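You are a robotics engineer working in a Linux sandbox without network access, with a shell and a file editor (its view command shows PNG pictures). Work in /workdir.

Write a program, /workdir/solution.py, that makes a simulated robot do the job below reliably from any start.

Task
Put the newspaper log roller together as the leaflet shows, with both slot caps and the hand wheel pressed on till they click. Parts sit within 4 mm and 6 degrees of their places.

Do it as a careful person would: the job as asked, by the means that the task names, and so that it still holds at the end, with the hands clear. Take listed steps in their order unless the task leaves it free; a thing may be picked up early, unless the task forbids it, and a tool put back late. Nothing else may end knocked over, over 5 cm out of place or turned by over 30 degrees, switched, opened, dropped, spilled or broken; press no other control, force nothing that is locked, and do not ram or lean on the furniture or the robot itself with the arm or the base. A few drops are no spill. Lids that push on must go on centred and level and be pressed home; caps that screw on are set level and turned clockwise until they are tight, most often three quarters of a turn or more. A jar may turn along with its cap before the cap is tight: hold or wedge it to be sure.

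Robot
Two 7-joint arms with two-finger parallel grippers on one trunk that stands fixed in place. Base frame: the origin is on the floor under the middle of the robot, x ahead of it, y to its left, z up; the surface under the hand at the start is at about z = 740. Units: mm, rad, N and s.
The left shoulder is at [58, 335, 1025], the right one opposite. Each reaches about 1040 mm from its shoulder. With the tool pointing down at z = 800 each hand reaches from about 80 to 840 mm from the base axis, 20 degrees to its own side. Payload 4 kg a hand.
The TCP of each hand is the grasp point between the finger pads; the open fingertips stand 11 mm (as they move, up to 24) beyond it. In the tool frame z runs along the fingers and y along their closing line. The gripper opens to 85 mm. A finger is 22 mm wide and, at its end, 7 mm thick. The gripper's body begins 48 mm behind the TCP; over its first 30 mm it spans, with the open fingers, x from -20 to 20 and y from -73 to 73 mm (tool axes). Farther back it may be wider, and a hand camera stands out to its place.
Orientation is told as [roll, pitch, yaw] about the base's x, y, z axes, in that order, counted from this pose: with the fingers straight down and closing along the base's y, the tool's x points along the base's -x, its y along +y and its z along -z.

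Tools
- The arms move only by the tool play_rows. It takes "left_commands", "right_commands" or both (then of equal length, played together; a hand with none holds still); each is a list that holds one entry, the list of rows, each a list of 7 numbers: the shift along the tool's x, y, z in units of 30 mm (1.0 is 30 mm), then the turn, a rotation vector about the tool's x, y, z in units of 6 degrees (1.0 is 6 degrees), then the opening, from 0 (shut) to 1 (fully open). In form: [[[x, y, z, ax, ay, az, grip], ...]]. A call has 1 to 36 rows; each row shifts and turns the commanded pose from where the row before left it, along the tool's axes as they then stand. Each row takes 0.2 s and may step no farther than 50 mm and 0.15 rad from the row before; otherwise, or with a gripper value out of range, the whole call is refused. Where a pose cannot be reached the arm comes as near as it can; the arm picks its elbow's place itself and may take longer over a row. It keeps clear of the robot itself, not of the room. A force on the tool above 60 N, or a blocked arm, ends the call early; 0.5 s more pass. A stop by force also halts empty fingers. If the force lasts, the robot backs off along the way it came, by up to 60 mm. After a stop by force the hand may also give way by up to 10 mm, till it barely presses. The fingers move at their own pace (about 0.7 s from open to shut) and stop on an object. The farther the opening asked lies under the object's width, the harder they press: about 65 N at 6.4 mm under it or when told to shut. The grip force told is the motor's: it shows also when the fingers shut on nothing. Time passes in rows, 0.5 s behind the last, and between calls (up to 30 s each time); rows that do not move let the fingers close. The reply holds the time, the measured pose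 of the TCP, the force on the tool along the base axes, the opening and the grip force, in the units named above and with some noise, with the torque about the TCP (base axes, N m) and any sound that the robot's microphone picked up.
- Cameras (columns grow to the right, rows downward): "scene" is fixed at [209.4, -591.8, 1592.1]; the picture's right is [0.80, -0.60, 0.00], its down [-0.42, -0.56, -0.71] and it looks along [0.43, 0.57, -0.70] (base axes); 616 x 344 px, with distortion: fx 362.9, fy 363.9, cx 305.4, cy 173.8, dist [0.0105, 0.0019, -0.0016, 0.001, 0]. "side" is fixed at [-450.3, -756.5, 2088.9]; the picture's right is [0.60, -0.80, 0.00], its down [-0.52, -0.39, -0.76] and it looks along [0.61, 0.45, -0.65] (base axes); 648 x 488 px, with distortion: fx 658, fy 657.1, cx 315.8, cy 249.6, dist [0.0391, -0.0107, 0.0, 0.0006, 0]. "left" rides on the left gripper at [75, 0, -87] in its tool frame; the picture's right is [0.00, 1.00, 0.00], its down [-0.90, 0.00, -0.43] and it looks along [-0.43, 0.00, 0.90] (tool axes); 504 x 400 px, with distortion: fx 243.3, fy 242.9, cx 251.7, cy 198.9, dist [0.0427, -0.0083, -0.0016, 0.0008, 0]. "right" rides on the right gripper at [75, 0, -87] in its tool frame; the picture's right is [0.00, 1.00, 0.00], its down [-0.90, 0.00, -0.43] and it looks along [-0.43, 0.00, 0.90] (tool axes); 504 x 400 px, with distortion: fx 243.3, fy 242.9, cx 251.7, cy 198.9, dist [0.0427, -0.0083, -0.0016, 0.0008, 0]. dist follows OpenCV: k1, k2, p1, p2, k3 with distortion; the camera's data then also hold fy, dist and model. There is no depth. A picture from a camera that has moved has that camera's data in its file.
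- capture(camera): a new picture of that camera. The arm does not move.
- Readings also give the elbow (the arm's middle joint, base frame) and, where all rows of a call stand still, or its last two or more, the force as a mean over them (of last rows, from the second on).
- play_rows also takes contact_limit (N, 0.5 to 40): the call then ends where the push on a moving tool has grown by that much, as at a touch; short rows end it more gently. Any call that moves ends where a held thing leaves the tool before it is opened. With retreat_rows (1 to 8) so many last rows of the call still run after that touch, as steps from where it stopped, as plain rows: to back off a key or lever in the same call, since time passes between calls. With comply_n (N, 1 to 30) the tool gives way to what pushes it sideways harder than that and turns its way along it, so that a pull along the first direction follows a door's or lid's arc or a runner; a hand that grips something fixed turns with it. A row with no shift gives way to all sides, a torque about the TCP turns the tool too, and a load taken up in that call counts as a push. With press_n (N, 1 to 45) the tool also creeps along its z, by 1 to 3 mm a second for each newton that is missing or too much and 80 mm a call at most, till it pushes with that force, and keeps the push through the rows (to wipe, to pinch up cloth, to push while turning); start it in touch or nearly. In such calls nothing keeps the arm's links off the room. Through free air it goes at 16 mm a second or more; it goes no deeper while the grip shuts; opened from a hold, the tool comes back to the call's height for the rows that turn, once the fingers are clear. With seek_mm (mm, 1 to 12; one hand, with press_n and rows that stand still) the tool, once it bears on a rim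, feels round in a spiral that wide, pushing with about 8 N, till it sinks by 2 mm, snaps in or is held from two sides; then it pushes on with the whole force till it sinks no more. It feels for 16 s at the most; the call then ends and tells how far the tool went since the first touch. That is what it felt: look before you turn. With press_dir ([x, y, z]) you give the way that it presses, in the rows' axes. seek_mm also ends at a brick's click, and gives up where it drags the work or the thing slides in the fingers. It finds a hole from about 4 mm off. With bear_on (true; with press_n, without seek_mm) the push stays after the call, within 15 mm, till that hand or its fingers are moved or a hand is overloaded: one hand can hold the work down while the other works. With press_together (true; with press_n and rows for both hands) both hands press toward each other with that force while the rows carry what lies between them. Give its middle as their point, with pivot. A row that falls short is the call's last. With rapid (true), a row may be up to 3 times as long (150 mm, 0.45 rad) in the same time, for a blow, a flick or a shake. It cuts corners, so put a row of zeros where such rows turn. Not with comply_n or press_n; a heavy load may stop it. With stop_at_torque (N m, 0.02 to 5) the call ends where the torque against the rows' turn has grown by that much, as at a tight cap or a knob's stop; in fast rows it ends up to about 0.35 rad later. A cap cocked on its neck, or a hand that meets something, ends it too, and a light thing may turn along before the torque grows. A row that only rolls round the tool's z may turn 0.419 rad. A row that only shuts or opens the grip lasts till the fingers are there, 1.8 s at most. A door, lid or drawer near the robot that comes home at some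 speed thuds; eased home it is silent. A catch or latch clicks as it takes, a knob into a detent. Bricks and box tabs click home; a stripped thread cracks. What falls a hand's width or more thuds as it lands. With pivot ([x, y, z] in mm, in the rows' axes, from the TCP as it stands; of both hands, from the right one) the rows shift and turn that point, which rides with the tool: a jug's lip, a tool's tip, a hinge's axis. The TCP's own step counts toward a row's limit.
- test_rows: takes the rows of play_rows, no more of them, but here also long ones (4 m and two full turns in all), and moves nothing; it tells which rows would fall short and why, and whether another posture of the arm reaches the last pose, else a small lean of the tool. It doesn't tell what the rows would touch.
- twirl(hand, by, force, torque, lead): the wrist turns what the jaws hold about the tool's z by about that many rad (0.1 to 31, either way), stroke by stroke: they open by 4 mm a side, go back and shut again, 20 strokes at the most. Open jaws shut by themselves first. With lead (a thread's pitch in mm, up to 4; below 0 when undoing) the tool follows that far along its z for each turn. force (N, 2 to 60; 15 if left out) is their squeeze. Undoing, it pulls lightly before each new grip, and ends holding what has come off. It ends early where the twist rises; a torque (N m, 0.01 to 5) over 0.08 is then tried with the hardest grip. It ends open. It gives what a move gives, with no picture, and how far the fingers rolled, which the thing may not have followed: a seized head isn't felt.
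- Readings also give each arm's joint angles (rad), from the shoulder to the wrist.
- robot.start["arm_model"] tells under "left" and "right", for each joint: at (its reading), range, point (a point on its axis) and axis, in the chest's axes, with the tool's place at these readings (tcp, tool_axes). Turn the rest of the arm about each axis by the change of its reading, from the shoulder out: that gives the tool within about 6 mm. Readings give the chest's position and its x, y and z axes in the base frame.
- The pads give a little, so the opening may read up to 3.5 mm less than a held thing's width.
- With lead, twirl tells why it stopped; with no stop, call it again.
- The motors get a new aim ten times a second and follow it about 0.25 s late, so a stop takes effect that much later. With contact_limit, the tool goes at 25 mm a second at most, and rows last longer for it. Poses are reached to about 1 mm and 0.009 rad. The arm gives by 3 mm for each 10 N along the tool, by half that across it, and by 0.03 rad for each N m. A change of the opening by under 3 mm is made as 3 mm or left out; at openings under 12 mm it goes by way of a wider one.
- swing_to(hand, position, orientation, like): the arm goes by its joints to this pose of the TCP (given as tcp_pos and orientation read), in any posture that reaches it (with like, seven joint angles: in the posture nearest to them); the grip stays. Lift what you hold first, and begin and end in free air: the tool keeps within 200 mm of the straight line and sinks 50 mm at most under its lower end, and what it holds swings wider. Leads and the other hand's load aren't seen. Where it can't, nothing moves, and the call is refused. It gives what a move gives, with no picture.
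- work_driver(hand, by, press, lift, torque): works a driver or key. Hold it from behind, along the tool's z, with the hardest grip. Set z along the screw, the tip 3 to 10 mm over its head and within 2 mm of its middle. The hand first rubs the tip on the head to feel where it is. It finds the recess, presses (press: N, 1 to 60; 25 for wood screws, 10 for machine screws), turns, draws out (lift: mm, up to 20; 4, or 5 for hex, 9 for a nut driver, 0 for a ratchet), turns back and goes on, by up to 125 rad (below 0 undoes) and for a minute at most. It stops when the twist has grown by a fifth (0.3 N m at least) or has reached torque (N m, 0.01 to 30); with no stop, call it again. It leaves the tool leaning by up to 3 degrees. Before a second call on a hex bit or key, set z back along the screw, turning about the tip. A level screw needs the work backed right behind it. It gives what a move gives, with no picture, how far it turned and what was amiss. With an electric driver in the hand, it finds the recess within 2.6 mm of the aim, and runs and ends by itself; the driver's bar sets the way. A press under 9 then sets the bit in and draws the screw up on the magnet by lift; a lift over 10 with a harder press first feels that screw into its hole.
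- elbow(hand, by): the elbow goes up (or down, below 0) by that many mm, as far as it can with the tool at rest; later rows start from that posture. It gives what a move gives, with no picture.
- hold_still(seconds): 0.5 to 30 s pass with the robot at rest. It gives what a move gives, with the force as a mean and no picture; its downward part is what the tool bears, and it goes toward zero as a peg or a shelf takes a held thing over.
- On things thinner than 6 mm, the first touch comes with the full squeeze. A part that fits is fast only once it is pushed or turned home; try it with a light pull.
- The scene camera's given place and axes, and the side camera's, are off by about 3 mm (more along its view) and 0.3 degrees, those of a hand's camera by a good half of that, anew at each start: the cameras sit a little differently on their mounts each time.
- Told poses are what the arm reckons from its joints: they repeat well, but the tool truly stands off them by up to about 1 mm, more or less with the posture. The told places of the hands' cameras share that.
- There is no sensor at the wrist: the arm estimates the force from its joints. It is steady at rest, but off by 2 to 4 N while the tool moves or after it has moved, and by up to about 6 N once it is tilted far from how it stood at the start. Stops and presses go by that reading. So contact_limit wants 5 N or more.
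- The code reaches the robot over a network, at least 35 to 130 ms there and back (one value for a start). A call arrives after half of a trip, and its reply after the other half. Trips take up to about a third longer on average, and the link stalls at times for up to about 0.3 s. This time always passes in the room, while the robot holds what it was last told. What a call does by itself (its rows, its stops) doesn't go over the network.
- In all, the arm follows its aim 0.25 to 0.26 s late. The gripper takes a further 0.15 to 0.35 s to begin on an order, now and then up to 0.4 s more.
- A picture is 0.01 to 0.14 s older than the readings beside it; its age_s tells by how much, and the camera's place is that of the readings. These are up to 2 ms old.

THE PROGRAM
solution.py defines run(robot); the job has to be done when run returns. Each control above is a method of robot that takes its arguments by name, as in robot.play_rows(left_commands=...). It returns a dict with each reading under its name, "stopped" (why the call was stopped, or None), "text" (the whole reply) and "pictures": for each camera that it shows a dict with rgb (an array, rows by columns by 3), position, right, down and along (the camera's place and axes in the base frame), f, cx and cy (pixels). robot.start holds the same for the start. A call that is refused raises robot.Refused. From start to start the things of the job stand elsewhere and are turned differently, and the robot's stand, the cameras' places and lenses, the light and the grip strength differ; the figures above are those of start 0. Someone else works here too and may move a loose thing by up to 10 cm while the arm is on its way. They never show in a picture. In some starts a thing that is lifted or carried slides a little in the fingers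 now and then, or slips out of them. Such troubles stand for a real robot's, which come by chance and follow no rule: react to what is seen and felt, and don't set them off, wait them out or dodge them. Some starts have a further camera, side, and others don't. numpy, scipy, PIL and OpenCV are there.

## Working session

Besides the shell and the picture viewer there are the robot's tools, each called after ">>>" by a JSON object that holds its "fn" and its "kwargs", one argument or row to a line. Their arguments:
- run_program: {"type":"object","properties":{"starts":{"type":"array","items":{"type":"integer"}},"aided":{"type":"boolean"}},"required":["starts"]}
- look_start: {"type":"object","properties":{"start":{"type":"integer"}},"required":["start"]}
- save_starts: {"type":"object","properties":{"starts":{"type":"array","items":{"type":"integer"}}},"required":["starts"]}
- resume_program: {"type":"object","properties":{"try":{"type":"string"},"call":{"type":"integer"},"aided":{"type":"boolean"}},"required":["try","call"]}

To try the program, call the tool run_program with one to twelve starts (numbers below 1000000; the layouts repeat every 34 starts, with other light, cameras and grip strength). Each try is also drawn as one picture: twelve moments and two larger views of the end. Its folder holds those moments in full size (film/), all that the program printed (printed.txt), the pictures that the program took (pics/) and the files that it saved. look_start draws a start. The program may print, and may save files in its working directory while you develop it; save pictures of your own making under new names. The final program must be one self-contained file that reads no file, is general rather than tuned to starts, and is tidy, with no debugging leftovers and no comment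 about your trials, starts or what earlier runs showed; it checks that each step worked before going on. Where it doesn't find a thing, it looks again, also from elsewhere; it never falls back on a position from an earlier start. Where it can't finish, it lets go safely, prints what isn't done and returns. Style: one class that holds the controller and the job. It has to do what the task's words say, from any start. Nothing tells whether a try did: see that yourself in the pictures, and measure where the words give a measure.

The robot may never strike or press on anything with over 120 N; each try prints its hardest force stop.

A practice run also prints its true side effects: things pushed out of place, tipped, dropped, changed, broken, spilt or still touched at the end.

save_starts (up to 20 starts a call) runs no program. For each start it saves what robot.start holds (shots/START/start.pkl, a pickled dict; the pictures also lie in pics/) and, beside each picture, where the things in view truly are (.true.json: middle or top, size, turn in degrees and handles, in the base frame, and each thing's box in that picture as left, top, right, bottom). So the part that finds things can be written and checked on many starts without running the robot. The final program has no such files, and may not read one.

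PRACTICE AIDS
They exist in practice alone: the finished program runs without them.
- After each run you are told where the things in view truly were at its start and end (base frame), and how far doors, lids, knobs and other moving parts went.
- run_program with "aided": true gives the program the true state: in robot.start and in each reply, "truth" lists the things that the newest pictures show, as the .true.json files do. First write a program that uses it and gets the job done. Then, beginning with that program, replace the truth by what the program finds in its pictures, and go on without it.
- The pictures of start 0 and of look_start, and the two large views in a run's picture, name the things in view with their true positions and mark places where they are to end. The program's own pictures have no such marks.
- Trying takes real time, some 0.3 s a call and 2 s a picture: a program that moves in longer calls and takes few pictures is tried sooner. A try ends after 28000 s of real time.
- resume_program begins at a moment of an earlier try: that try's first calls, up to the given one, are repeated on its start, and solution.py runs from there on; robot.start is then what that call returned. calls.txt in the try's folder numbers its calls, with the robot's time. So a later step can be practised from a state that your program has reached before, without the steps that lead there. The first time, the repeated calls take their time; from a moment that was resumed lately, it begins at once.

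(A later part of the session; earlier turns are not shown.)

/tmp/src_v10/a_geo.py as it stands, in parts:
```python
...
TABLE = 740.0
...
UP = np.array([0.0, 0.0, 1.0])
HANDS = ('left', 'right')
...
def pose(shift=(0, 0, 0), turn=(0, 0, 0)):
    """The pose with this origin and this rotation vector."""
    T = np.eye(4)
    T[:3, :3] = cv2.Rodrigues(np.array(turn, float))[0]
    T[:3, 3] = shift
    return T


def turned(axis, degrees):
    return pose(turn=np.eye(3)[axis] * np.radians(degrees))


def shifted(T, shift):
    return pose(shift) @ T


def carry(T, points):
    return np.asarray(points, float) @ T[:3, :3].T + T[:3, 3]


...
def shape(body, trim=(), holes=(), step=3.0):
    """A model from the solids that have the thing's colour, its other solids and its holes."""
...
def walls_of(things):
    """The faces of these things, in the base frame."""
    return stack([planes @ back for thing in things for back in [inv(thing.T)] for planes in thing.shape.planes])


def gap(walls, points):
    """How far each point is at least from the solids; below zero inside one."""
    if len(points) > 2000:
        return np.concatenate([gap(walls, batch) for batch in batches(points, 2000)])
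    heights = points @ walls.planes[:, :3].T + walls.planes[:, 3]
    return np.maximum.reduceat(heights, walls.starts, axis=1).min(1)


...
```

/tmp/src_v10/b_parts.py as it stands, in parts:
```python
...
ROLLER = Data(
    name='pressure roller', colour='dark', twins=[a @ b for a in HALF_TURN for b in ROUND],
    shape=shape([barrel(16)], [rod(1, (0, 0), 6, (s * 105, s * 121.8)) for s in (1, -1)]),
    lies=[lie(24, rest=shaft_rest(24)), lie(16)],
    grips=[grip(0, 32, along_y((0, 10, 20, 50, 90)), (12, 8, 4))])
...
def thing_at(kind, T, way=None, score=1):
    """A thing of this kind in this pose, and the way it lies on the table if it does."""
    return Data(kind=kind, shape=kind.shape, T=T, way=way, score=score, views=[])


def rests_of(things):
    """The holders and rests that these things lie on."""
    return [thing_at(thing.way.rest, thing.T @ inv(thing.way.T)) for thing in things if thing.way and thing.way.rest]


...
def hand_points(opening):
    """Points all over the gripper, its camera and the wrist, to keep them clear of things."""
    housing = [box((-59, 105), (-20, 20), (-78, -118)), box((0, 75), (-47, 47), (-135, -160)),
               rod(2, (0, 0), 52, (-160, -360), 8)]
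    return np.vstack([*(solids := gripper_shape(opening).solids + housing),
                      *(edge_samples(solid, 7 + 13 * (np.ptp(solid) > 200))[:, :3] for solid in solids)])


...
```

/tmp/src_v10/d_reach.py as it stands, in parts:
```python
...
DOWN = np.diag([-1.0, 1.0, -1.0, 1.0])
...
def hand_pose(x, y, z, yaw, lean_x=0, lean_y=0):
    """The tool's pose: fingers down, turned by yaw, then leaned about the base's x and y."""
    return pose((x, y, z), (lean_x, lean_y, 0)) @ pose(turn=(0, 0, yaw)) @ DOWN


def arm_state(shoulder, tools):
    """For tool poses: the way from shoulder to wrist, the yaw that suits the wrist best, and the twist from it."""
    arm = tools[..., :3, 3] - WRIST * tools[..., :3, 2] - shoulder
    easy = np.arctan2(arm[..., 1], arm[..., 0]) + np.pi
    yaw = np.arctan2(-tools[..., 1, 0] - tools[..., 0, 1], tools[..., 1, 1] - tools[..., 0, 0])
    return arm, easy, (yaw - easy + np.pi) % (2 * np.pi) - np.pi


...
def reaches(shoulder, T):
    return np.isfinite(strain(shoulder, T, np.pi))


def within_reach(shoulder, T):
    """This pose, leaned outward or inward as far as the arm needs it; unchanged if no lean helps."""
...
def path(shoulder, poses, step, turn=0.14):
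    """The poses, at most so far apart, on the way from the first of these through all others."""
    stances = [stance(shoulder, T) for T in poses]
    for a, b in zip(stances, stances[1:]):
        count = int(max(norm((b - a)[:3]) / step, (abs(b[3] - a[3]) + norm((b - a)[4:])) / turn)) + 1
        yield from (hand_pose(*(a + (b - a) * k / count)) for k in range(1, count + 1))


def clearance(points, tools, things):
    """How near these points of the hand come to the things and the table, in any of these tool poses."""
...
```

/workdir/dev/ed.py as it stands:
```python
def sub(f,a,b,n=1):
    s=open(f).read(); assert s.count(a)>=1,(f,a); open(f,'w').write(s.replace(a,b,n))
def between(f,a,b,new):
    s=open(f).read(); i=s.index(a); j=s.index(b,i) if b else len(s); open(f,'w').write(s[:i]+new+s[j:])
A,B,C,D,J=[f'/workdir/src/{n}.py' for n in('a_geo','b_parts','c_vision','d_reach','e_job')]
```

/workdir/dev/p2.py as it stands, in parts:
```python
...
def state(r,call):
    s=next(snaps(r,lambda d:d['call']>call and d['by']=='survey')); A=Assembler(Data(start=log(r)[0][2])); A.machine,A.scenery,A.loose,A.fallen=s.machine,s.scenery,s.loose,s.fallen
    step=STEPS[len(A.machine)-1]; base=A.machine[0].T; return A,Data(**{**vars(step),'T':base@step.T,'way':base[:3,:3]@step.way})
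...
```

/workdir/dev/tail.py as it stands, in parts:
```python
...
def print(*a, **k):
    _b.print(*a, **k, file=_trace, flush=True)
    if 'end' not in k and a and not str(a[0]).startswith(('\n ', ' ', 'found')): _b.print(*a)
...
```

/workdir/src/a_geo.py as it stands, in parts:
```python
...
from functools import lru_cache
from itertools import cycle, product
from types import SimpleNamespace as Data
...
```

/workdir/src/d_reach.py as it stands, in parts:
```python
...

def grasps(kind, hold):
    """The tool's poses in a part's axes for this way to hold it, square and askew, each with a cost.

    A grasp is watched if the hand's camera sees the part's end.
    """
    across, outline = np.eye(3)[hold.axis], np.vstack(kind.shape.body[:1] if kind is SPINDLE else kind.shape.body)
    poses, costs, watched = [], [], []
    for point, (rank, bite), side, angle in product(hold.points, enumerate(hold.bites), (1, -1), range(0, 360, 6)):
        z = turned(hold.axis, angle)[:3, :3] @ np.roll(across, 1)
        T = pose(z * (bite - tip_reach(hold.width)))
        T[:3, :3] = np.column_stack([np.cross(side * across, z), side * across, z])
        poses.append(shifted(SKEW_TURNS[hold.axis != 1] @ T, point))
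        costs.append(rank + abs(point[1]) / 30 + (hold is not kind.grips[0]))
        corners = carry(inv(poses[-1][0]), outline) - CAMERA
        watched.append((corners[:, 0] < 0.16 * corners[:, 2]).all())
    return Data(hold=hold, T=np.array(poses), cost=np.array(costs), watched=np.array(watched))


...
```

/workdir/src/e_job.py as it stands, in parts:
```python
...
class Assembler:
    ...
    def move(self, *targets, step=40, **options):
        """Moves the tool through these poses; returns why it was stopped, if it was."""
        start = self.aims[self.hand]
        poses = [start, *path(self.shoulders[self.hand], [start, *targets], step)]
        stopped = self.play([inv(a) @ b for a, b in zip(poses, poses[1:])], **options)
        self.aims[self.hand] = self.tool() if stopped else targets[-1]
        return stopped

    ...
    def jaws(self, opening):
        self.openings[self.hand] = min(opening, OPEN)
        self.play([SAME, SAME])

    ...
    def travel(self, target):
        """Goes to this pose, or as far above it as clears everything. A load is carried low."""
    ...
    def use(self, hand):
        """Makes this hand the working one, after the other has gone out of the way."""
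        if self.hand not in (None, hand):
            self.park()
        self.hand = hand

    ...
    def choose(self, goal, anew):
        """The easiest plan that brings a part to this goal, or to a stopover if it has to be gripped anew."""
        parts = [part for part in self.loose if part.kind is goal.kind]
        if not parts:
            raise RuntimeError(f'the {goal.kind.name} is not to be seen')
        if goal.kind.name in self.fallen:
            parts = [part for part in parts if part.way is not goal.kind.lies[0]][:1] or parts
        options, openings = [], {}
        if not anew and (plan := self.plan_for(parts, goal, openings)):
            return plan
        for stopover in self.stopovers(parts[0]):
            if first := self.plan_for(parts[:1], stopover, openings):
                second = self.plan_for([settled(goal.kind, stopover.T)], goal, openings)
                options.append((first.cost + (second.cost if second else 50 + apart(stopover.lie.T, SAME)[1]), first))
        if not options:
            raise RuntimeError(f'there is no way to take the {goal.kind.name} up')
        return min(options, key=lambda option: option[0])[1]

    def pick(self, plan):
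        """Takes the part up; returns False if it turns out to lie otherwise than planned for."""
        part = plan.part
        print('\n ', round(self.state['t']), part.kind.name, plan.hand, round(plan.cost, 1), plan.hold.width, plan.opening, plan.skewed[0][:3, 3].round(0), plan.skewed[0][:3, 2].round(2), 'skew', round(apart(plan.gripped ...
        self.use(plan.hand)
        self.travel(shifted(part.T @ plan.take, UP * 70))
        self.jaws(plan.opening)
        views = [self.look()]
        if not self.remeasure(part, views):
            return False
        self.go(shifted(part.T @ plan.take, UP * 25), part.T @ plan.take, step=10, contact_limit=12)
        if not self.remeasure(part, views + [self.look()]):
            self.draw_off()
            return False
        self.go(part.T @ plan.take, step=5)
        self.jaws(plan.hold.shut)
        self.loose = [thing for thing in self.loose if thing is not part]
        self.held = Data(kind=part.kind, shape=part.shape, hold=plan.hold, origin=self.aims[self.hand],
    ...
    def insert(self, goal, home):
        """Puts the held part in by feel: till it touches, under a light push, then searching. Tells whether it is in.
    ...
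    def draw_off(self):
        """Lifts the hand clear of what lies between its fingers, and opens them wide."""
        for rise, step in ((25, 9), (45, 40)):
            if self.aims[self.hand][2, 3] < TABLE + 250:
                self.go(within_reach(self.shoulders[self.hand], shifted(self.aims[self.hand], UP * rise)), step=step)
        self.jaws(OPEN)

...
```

View /workdir/view/a.png

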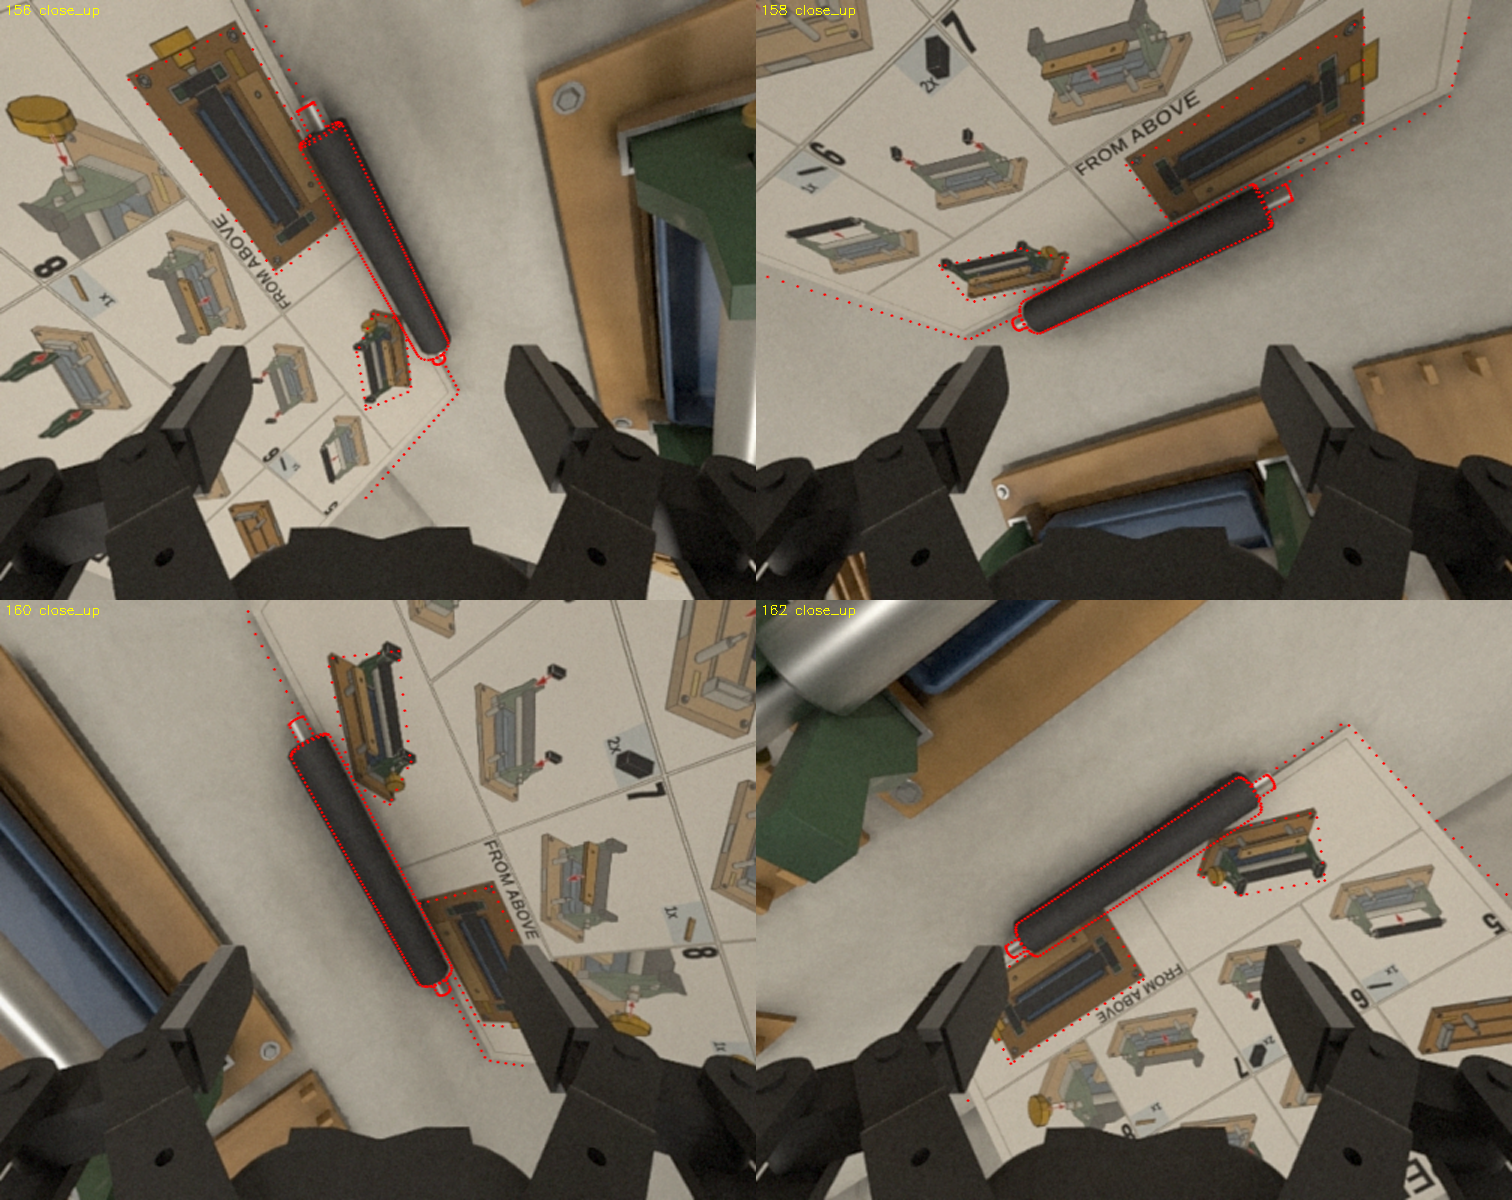

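```bash
cd /workdir && cat > /tmp/e.py <<'E'
import sys; sys.path.insert(0,'dev')
from ed import *
sub(D,'''def grasps(kind, hold):''','''def strokes(shoulder, part, things):
    """The ways to push a part into the open with the shut fingertips, each as a merit, a first pose and a shift."""
    fingers, outline, walls = hand_points(0), carry(part.T, part.shape.points), walls_of(things)
    middle, height = carry(part.T, part.shape.centre), outline[:, 2].max() - TABLE
    easy = arm_state(shoulder, pose(middle) @ DOWN)[1]
    for heading, twist, share in product(range(0, 360, 30), (0, -1.6, 1.6), (0.5, 0.75, 0.9)):
        shift = carry(turned(2, heading), (55, 0, 0))
        rooms = [gap(walls, outline + shift * k / 4).min() for k in range(5)]
        tool = within_reach(shoulder, hand_pose(*(middle - shift), easy + twist))
        tips = carry(tool, fingers[fingers[:, 2] > 0])
        into = (*middle[:2], TABLE + share * height) - tips[tips[:, 2] < tips[:, 2].min() + 1.5].mean(0)
        behind = next(into - shift * k / 40 for k in count()
                      if gap(walls_of([part]), tips + into - shift * k / 40).min() > 1)
        poses = np.array([shifted(tool, behind + step) for step in (UP * 50, UP * 20, 0, shift / 2, shift)])
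        if (min(rooms) > min(rooms[0], 10) - 1 and reaches(shoulder, poses).all()
                and clearance(fingers, poses, things) > 1):
            yield min(rooms[-1], 40) - norm(middle + shift - shoulder) / 5 - 20 * share, poses[2], shift


def grasps(kind, hold):''')
sub(A,"from itertools import cycle, product","from itertools import count, cycle, product")
sub(J,'''        if not options:
            raise RuntimeError(f'there is no way to take the {goal.kind.name} up')
        return min(options, key=lambda option: option[0])[1]
''','''        if not options:
            self.nudge(parts[0])
            raise RuntimeError(f'there was no way to take the {goal.kind.name} up')
        return min(options, key=lambda option: option[0])[1]

    def nudge(self, part):
        """Pushes a part that the fingers cannot get round into the open, unless it lies in its holder."""
        things = self.things(but=part)
        options = [(*stroke, hand) for hand in HANDS for stroke in strokes(self.shoulders[hand], part, things)]
        if not options or rests_of([part]):
            return
        _, tool, shift, hand = max(options, key=lambda option: option[0])
        print('   nudge', hand, tool[:3, 3].round(), tool[:3, 2].round(2), shift.round()) #dbg
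        self.fallen[part.kind.name] = [(shifted(part.T, shift), part.way)]
        self.use(hand)
        self.travel(shifted(tool, UP * 50))
        self.jaws(0)
        self.move(shifted(tool, UP * 20), tool, step=5, contact_limit=8)
        self.move(shifted(self.aims[hand], shift), step=5, contact_limit=15)
        self.draw_off()
''')
E
python3 /tmp/e.py; grep -n "count" src/*.py | grep -v "account\|bincount\|counting" | cut -c1-160; cat > /tmp/q.py <<'E'
import sys; sys.path.insert(0,'dev')
from p2 import *
r='runs/036_start155'
for call in (165,200,230):
    A,goal=state(r,call)
    p=[p for p in A.loose if p.kind is ROLLER][0]; t0=time.time()
    O=sorted([(*s,h) for h in HANDS for s in strokes(A.shoulders[h],p,A.things(but=p))],key=lambda o:-o[0]); print(p.T[:3,3],len(O),time.time()-t0)
    for m,T,s,h in O[:4]: print(round(m),h,T[:3,3],T[:3,2].round(2).tolist(),T[:3,1].round(2).tolist(),s,carry(T,hand_points(0))[:,2].min().round(1))
for dx in (0,15,30,45,55,70):
    q=thing_at(ROLLER,shifted(p.T,(-dx,0,-1)),ROLLER.lies[1]); A.loose=[x for x in A.loose if x.kind is not ROLLER]+[q]; A.nudge=lambda p:None
    try: pl=A.choose(goal,False); print(dx,pl.hand,pl.cost,bool(pl.goal.lie))
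    except RuntimeError as e: print(dx,e)
E
python3 /tmp/q.py
```

```text
src/a_geo.py:11:from itertools import count, cycle, product
src/a_geo.py:93:                count = max(1, int(length / step))
src/a_geo.py:94:                rows += [[*(a + (i + 0.5) / count * (b - a)), *((b - a) / length), *first, *second,
src/a_geo.py:95:                          min(1, length / step)] for i in range(count)]
src/c_vision.py:434:    count = 1500
src/c_vision.py:435:    places = spot + rng.normal(0, 0.2 * model.radius, (count, 3))
src/c_vision.py:436:    turns = (Rotation.from_rotvec(rng.normal(0, 0.25, (count, 3)))
src/c_vision.py:437:             * Rotation.from_rotvec(UP * rng.uniform(0, 7, (count, 1)))
src/c_vision.py:438:             * Rotation.from_matrix([kind.lies[k].T[:3, :3] for k in rng.integers(len(kind.lies), size=count)]))
src/d_reach.py:70:        count = int(max(norm((b - a)[:3]) / step, (abs(b[3] - a[3]) + norm((b - a)[4:])) / turn)) + 1
src/d_reach.py:71:        yield from (hand_pose(*(a + (b - a) * k / count)) for k in range(1, count + 1))
src/d_reach.py:128:        behind = next(into - shift * k / 40 for k in count()
src/d_reach.py:170:    count = 1 if part.way and part.way.rest else len(SKEWS)
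src/d_reach.py:171:    skew_costs = (SKEWS[:count] / 5) ** 2
src/d_reach.py:177:            starts = effort(shoulder, width, part.T @ twins[:, None] @ way.T[batch, None, :count], UP * 25) + skew_costs
src/d_reach.py:207:    def cheapest(costs, count):
src/d_reach.py:208:        order = np.column_stack(np.unravel_index(np.argsort(costs, axis=None)[:count], costs.shape))
[885.4 -67.3 752.4] 20 6.245043516159058
-150 right [890.5 -69.3 791.4] [0.63, 0.19, -0.75] [0.3, -0.95, 0.01] [-55.   0.   0.] 766.0
-164 left [888.6 -56.  790.3] [0.68, -0.29, -0.67] [-0.42, -0.91, -0.04] [-47.6 -27.5   0. ] 765.9
-197 right [ 885.  -197.3  780.9] [0.41, 0.11, -0.9] [0.3, -0.95, 0.03] [ 0. 55.  0.] 754.3
-197 right [ 881.2 -203.4  778.8] [0.41, 0.11, -0.9] [-0.87, -0.26, -0.43] [ 0. 55.  0.] 754.1
[887.1 -66.5 755.8] 35 5.9337756633758545
-150 right [889.5 -68.5 797. ] [0.63, 0.19, -0.75] [0.3, -0.95, 0.01] [-55.   0.   0.] 771.6
-152 right [889.5 -63.5 797. ] [0.62, 0.21, -0.75] [0.31, -0.95, -0.01] [-47.6 -27.5   0. ] 771.6
-152 right [886.4 -64.8 794. ] [0.62, 0.21, -0.75] [-0.72, -0.2, -0.66] [-47.6 -27.5   0. ] 771.4
-152 right [888.6 -63.  794. ] [0.62, 0.21, -0.75] [0.71, 0.26, 0.66] [-47.6 -27.5   0. ] 771.6
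[886.5 -65.6 757.2] 29 6.1424720287323
-150 right [892.5 -60.6 796.3] [0.62, 0.21, -0.75] [0.31, -0.95, -0.01] [-47.6 -27.5   0. ] 770.9
-150 right [891.7 -60.4 793.3] [0.62, 0.21, -0.75] [-0.72, -0.2, -0.66] [-47.6 -27.5   0. ] 770.7
-150 right [891.6 -67.6 796.3] [0.63, 0.19, -0.75] [0.3, -0.95, 0.01] [-55.   0.   0.] 770.9
-153 right [890.8 -75.5 794.1] [0.58, 0.16, -0.8] [-0.77, -0.23, -0.6] [-47.6  27.5   0. ] 770.9
0 there was no way to take the pressure roller up
15 right 10.41740435106338 False
30 right 7.784102479508772 False
45 right 7.023666825561289 False
55 right 6.491911003452703 False
70 right 5.26230144778639 False
```

```bash
cd /workdir && grep -n "itertools" src/*.py && grep -n "def strokes" -A60 src/d_reach.py && grep -n "def nudge" -A50 src/e_job.py
```

```text
src/a_geo.py:11:from itertools import count, cycle, product
117:def strokes(shoulder, part, things):
118-    """The ways to push a part into the open with the shut fingertips, each as a merit, a first pose and a shift."""
119-    fingers, outline, walls = hand_points(0), carry(part.T, part.shape.points), walls_of(things)
120-    middle, height = carry(part.T, part.shape.centre), outline[:, 2].max() - TABLE
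121-    easy = arm_state(shoulder, pose(middle) @ DOWN)[1]
122-    for heading, twist, share in product(range(0, 360, 30), (0, -1.6, 1.6), (0.5, 0.75, 0.9)):
123-        shift = carry(turned(2, heading), (55, 0, 0))
124-        rooms = [gap(walls, outline + shift * k / 4).min() for k in range(5)]
125-        tool = within_reach(shoulder, hand_pose(*(middle - shift), easy + twist))
126-        tips = carry(tool, fingers[fingers[:, 2] > 0])
127-        into = (*middle[:2], TABLE + share * height) - tips[tips[:, 2] < tips[:, 2].min() + 1.5].mean(0)
128-        behind = next(into - shift * k / 40 for k in count()
129-                      if gap(walls_of([part]), tips + into - shift * k / 40).min() > 1)
130-        poses = np.array([shifted(tool, behind + step) for step in (UP * 50, UP * 20, 0, shift / 2, shift)])
131-        if (min(rooms) > min(rooms[0], 10) - 1 and reaches(shoulder, poses).all()
132-                and clearance(fingers, poses, things) > 1):
133-            yield min(rooms[-1], 40) - norm(middle + shift - shoulder) / 5 - 20 * share, poses[2], shift
134-
135-
136-def grasps(kind, hold):
137-    """The tool's poses in a part's axes for this way to hold it, square and askew, each with a cost.
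138-
139-    A grasp is watched if the hand's camera sees the part's end.
140-    """
141-    across, outline = np.eye(3)[hold.axis], np.vstack(kind.shape.body[:1] if kind is SPINDLE else kind.shape.body)
142-    poses, costs, watched = [], [], []
143-    for point, (rank, bite), side, angle in product(hold.points, enumerate(hold.bites), (1, -1), range(0, 360, 6)):
144-        z = turned(hold.axis, angle)[:3, :3] @ np.roll(across, 1)
145-        T = pose(z * (bite - tip_reach(hold.width)))
146-        T[:3, :3] = np.column_stack([np.cross(side * across, z), side * across, z])
147-        poses.append(shifted(SKEW_TURNS[hold.axis != 1] @ T, point))
148-        costs.append(rank + abs(point[1]) / 30 + (hold is not kind.grips[0]))
149-        corners = carry(inv(poses[-1][0]), outline) - CAMERA
150-        watched.append((corners[:, 0] < 0.16 * corners[:, 2]).all())
151-    return Data(hold=hold, T=np.array(poses), cost=np.array(costs), watched=np.array(watched))
152-
153-
154-def effort(shoulder, width, tools, shift):
155-    """The strain of gripping in these poses and of moving on by the shift; infinite where the table is in the way."""
156-    result = np.maximum(strain(shoulder, tools), strain(shoulder, shifted(tools, shift)))
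157-    points = hand_points(width)
158-    possible = tools[np.isfinite(result)]
159-    lowest = (possible[:, 2, :3] @ points[ConvexHull(points).vertices].T).min(1) + possible[:, 2, 3]
160-    result[np.isfinite(result)] += np.where(lowest > TABLE + 1.5, 0, np.inf)
161-    return result
162-
163-
164-def plans(shoulders, ways, part, goal):
165-    """The grasps with which an arm reaches both the part and its goal, each with its easiest poses at both ends.
166-
167-    A part that is not in a holder may be taken with the pads a little askew; it mostly rights itself between them.
168-    """
169-    twins = np.array(part.kind.twins)
170-    count = 1 if part.way and part.way.rest else len(SKEWS)
171-    skew_costs = (SKEWS[:count] / 5) ** 2
172-    for way, hand in product(ways, HANDS):
173-        for batch in batches(np.flatnonzero(way.watched | bool(goal.lie)), 100):
174-            shoulder, width = shoulders[hand], way.hold.width
175-            ends = effort(shoulder, width, goal.T @ twins @ way.T[batch, :1], -goal.way * (goal.depth + 7))
176-            batch, ends = (values[np.isfinite(ends.min(1))] for values in (batch, ends))
177-            starts = effort(shoulder, width, part.T @ twins[:, None] @ way.T[batch, None, :count], UP * 25) + skew_costs
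290:    def nudge(self, part):
291-        """Pushes a part that the fingers cannot get round into the open, unless it lies in its holder."""
292-        things = self.things(but=part)
293-        options = [(*stroke, hand) for hand in HANDS for stroke in strokes(self.shoulders[hand], part, things)]
294-        if not options or rests_of([part]):
295-            return
296-        _, tool, shift, hand = max(options, key=lambda option: option[0])
297-        print('   nudge', hand, tool[:3, 3].round(), tool[:3, 2].round(2), shift.round()) #dbg
298-        self.fallen[part.kind.name] = [(shifted(part.T, shift), part.way)]
299-        self.use(hand)
300-        self.travel(shifted(tool, UP * 50))
301-        self.jaws(0)
302-        self.move(shifted(tool, UP * 20), tool, step=5, contact_limit=8)
303-        self.move(shifted(self.aims[hand], shift), step=5, contact_limit=15)
304-        self.draw_off()
305-
306-    def pick(self, plan):
307-        """Takes the part up; returns False if it turns out to lie otherwise than planned for."""
308-        part = plan.part
309-        print('\n ', round(self.state['t']), part.kind.name, plan.hand, round(plan.cost, 1), plan.hold.width, plan.opening, plan.skewed[0][:3, 3].round(0), plan.skewed[0][:3, 2].round(2), 'skew', round(apart(plan.gripped[0], plan.gripped[-1])[1]), 'STOPOVER' * bool(plan.goal.lie)) #dbg
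310-        self.use(plan.hand)
311-        self.travel(shifted(part.T @ plan.take, UP * 70))
312-        self.jaws(plan.opening)
313-        views = [self.look()]
314-        if not self.remeasure(part, views):
315-            return False
316-        self.go(shifted(part.T @ plan.take, UP * 25), part.T @ plan.take, step=10, contact_limit=12)
317-        if not self.remeasure(part, views + [self.look()]):
318-            self.draw_off()
319-            return False
320-        self.go(part.T @ plan.take, step=5)
321-        self.jaws(plan.hold.shut)
322-        self.loose = [thing for thing in self.loose if thing is not part]
323-        self.held = Data(kind=part.kind, shape=part.shape, hold=plan.hold, origin=self.aims[self.hand],
324-                         gripped=plan.gripped, in_hand=plan.gripped[0], doubtful=not part.way,
325-                         spots=[(part.T, part.way), *landings(plan.goal)])
326-        rests = rests_of([part])
327-        self.scenery += rests
328-        self.check_load()
329-        self.lift(straight=bool(rests))
330-        return True
331-
332-    def lift(self, straight):
333-        """Raises the held part; a fallen one may first have to be drawn out from under the machine."""
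334-        held, rises = self.held, [UP * 25]
335-        points = np.vstack([hand_points(held.hold.width), carry(held.in_hand, held.shape.points)])
336-        if not straight and (aside := way_out(held.origin, points, self.machine)).any():
337-            rises = [UP * 8, aside + UP * 8, aside + UP * 25]
338-            print('   aside', aside.round()) #dbg
339-        self.go(*(shifted(held.origin, rise) for rise in rises), step=9)
340-
```

```bash
cd /workdir && cat dev/build.py && cat dev/ed.py && wc -l src/*.py
```

```text
import sys,glob
s=''.join(open(f).read() for f in sorted(glob.glob('/workdir/src/*.py')))
if 'final' in sys.argv: s=''.join(l for l in s.splitlines(True) if '#dbg' not in l)
else:
    drop=next((a[5:] for a in sys.argv if a.startswith('drop=')),'{}'); seed=next((a[5:] for a in sys.argv if a.startswith('seed=')),'0')
    if drop[0]!='{': drop=str(dict.fromkeys('trough cheek spindle roller cap board wheel'.split(),float(drop)))
    s+=f'\n_DROP={drop}; _SEED={seed}\n'+open('/workdir/dev/tail.py').read()
open('/workdir/solution.py','w').write(s)
def sub(f,a,b,n=1):
    s=open(f).read(); assert s.count(a)>=1,(f,a); open(f,'w').write(s.replace(a,b,n))
def between(f,a,b,new):
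    s=open(f).read(); i=s.index(a); j=s.index(b,i) if b else len(s); open(f,'w').write(s[:i]+new+s[j:])
A,B,C,D,J=[f'/workdir/src/{n}.py' for n in('a_geo','b_parts','c_vision','d_reach','e_job')]
  149 src/a_geo.py
  198 src/b_parts.py
  587 src/c_vision.py
  232 src/d_reach.py
  557 src/e_job.py
 1723 total
```

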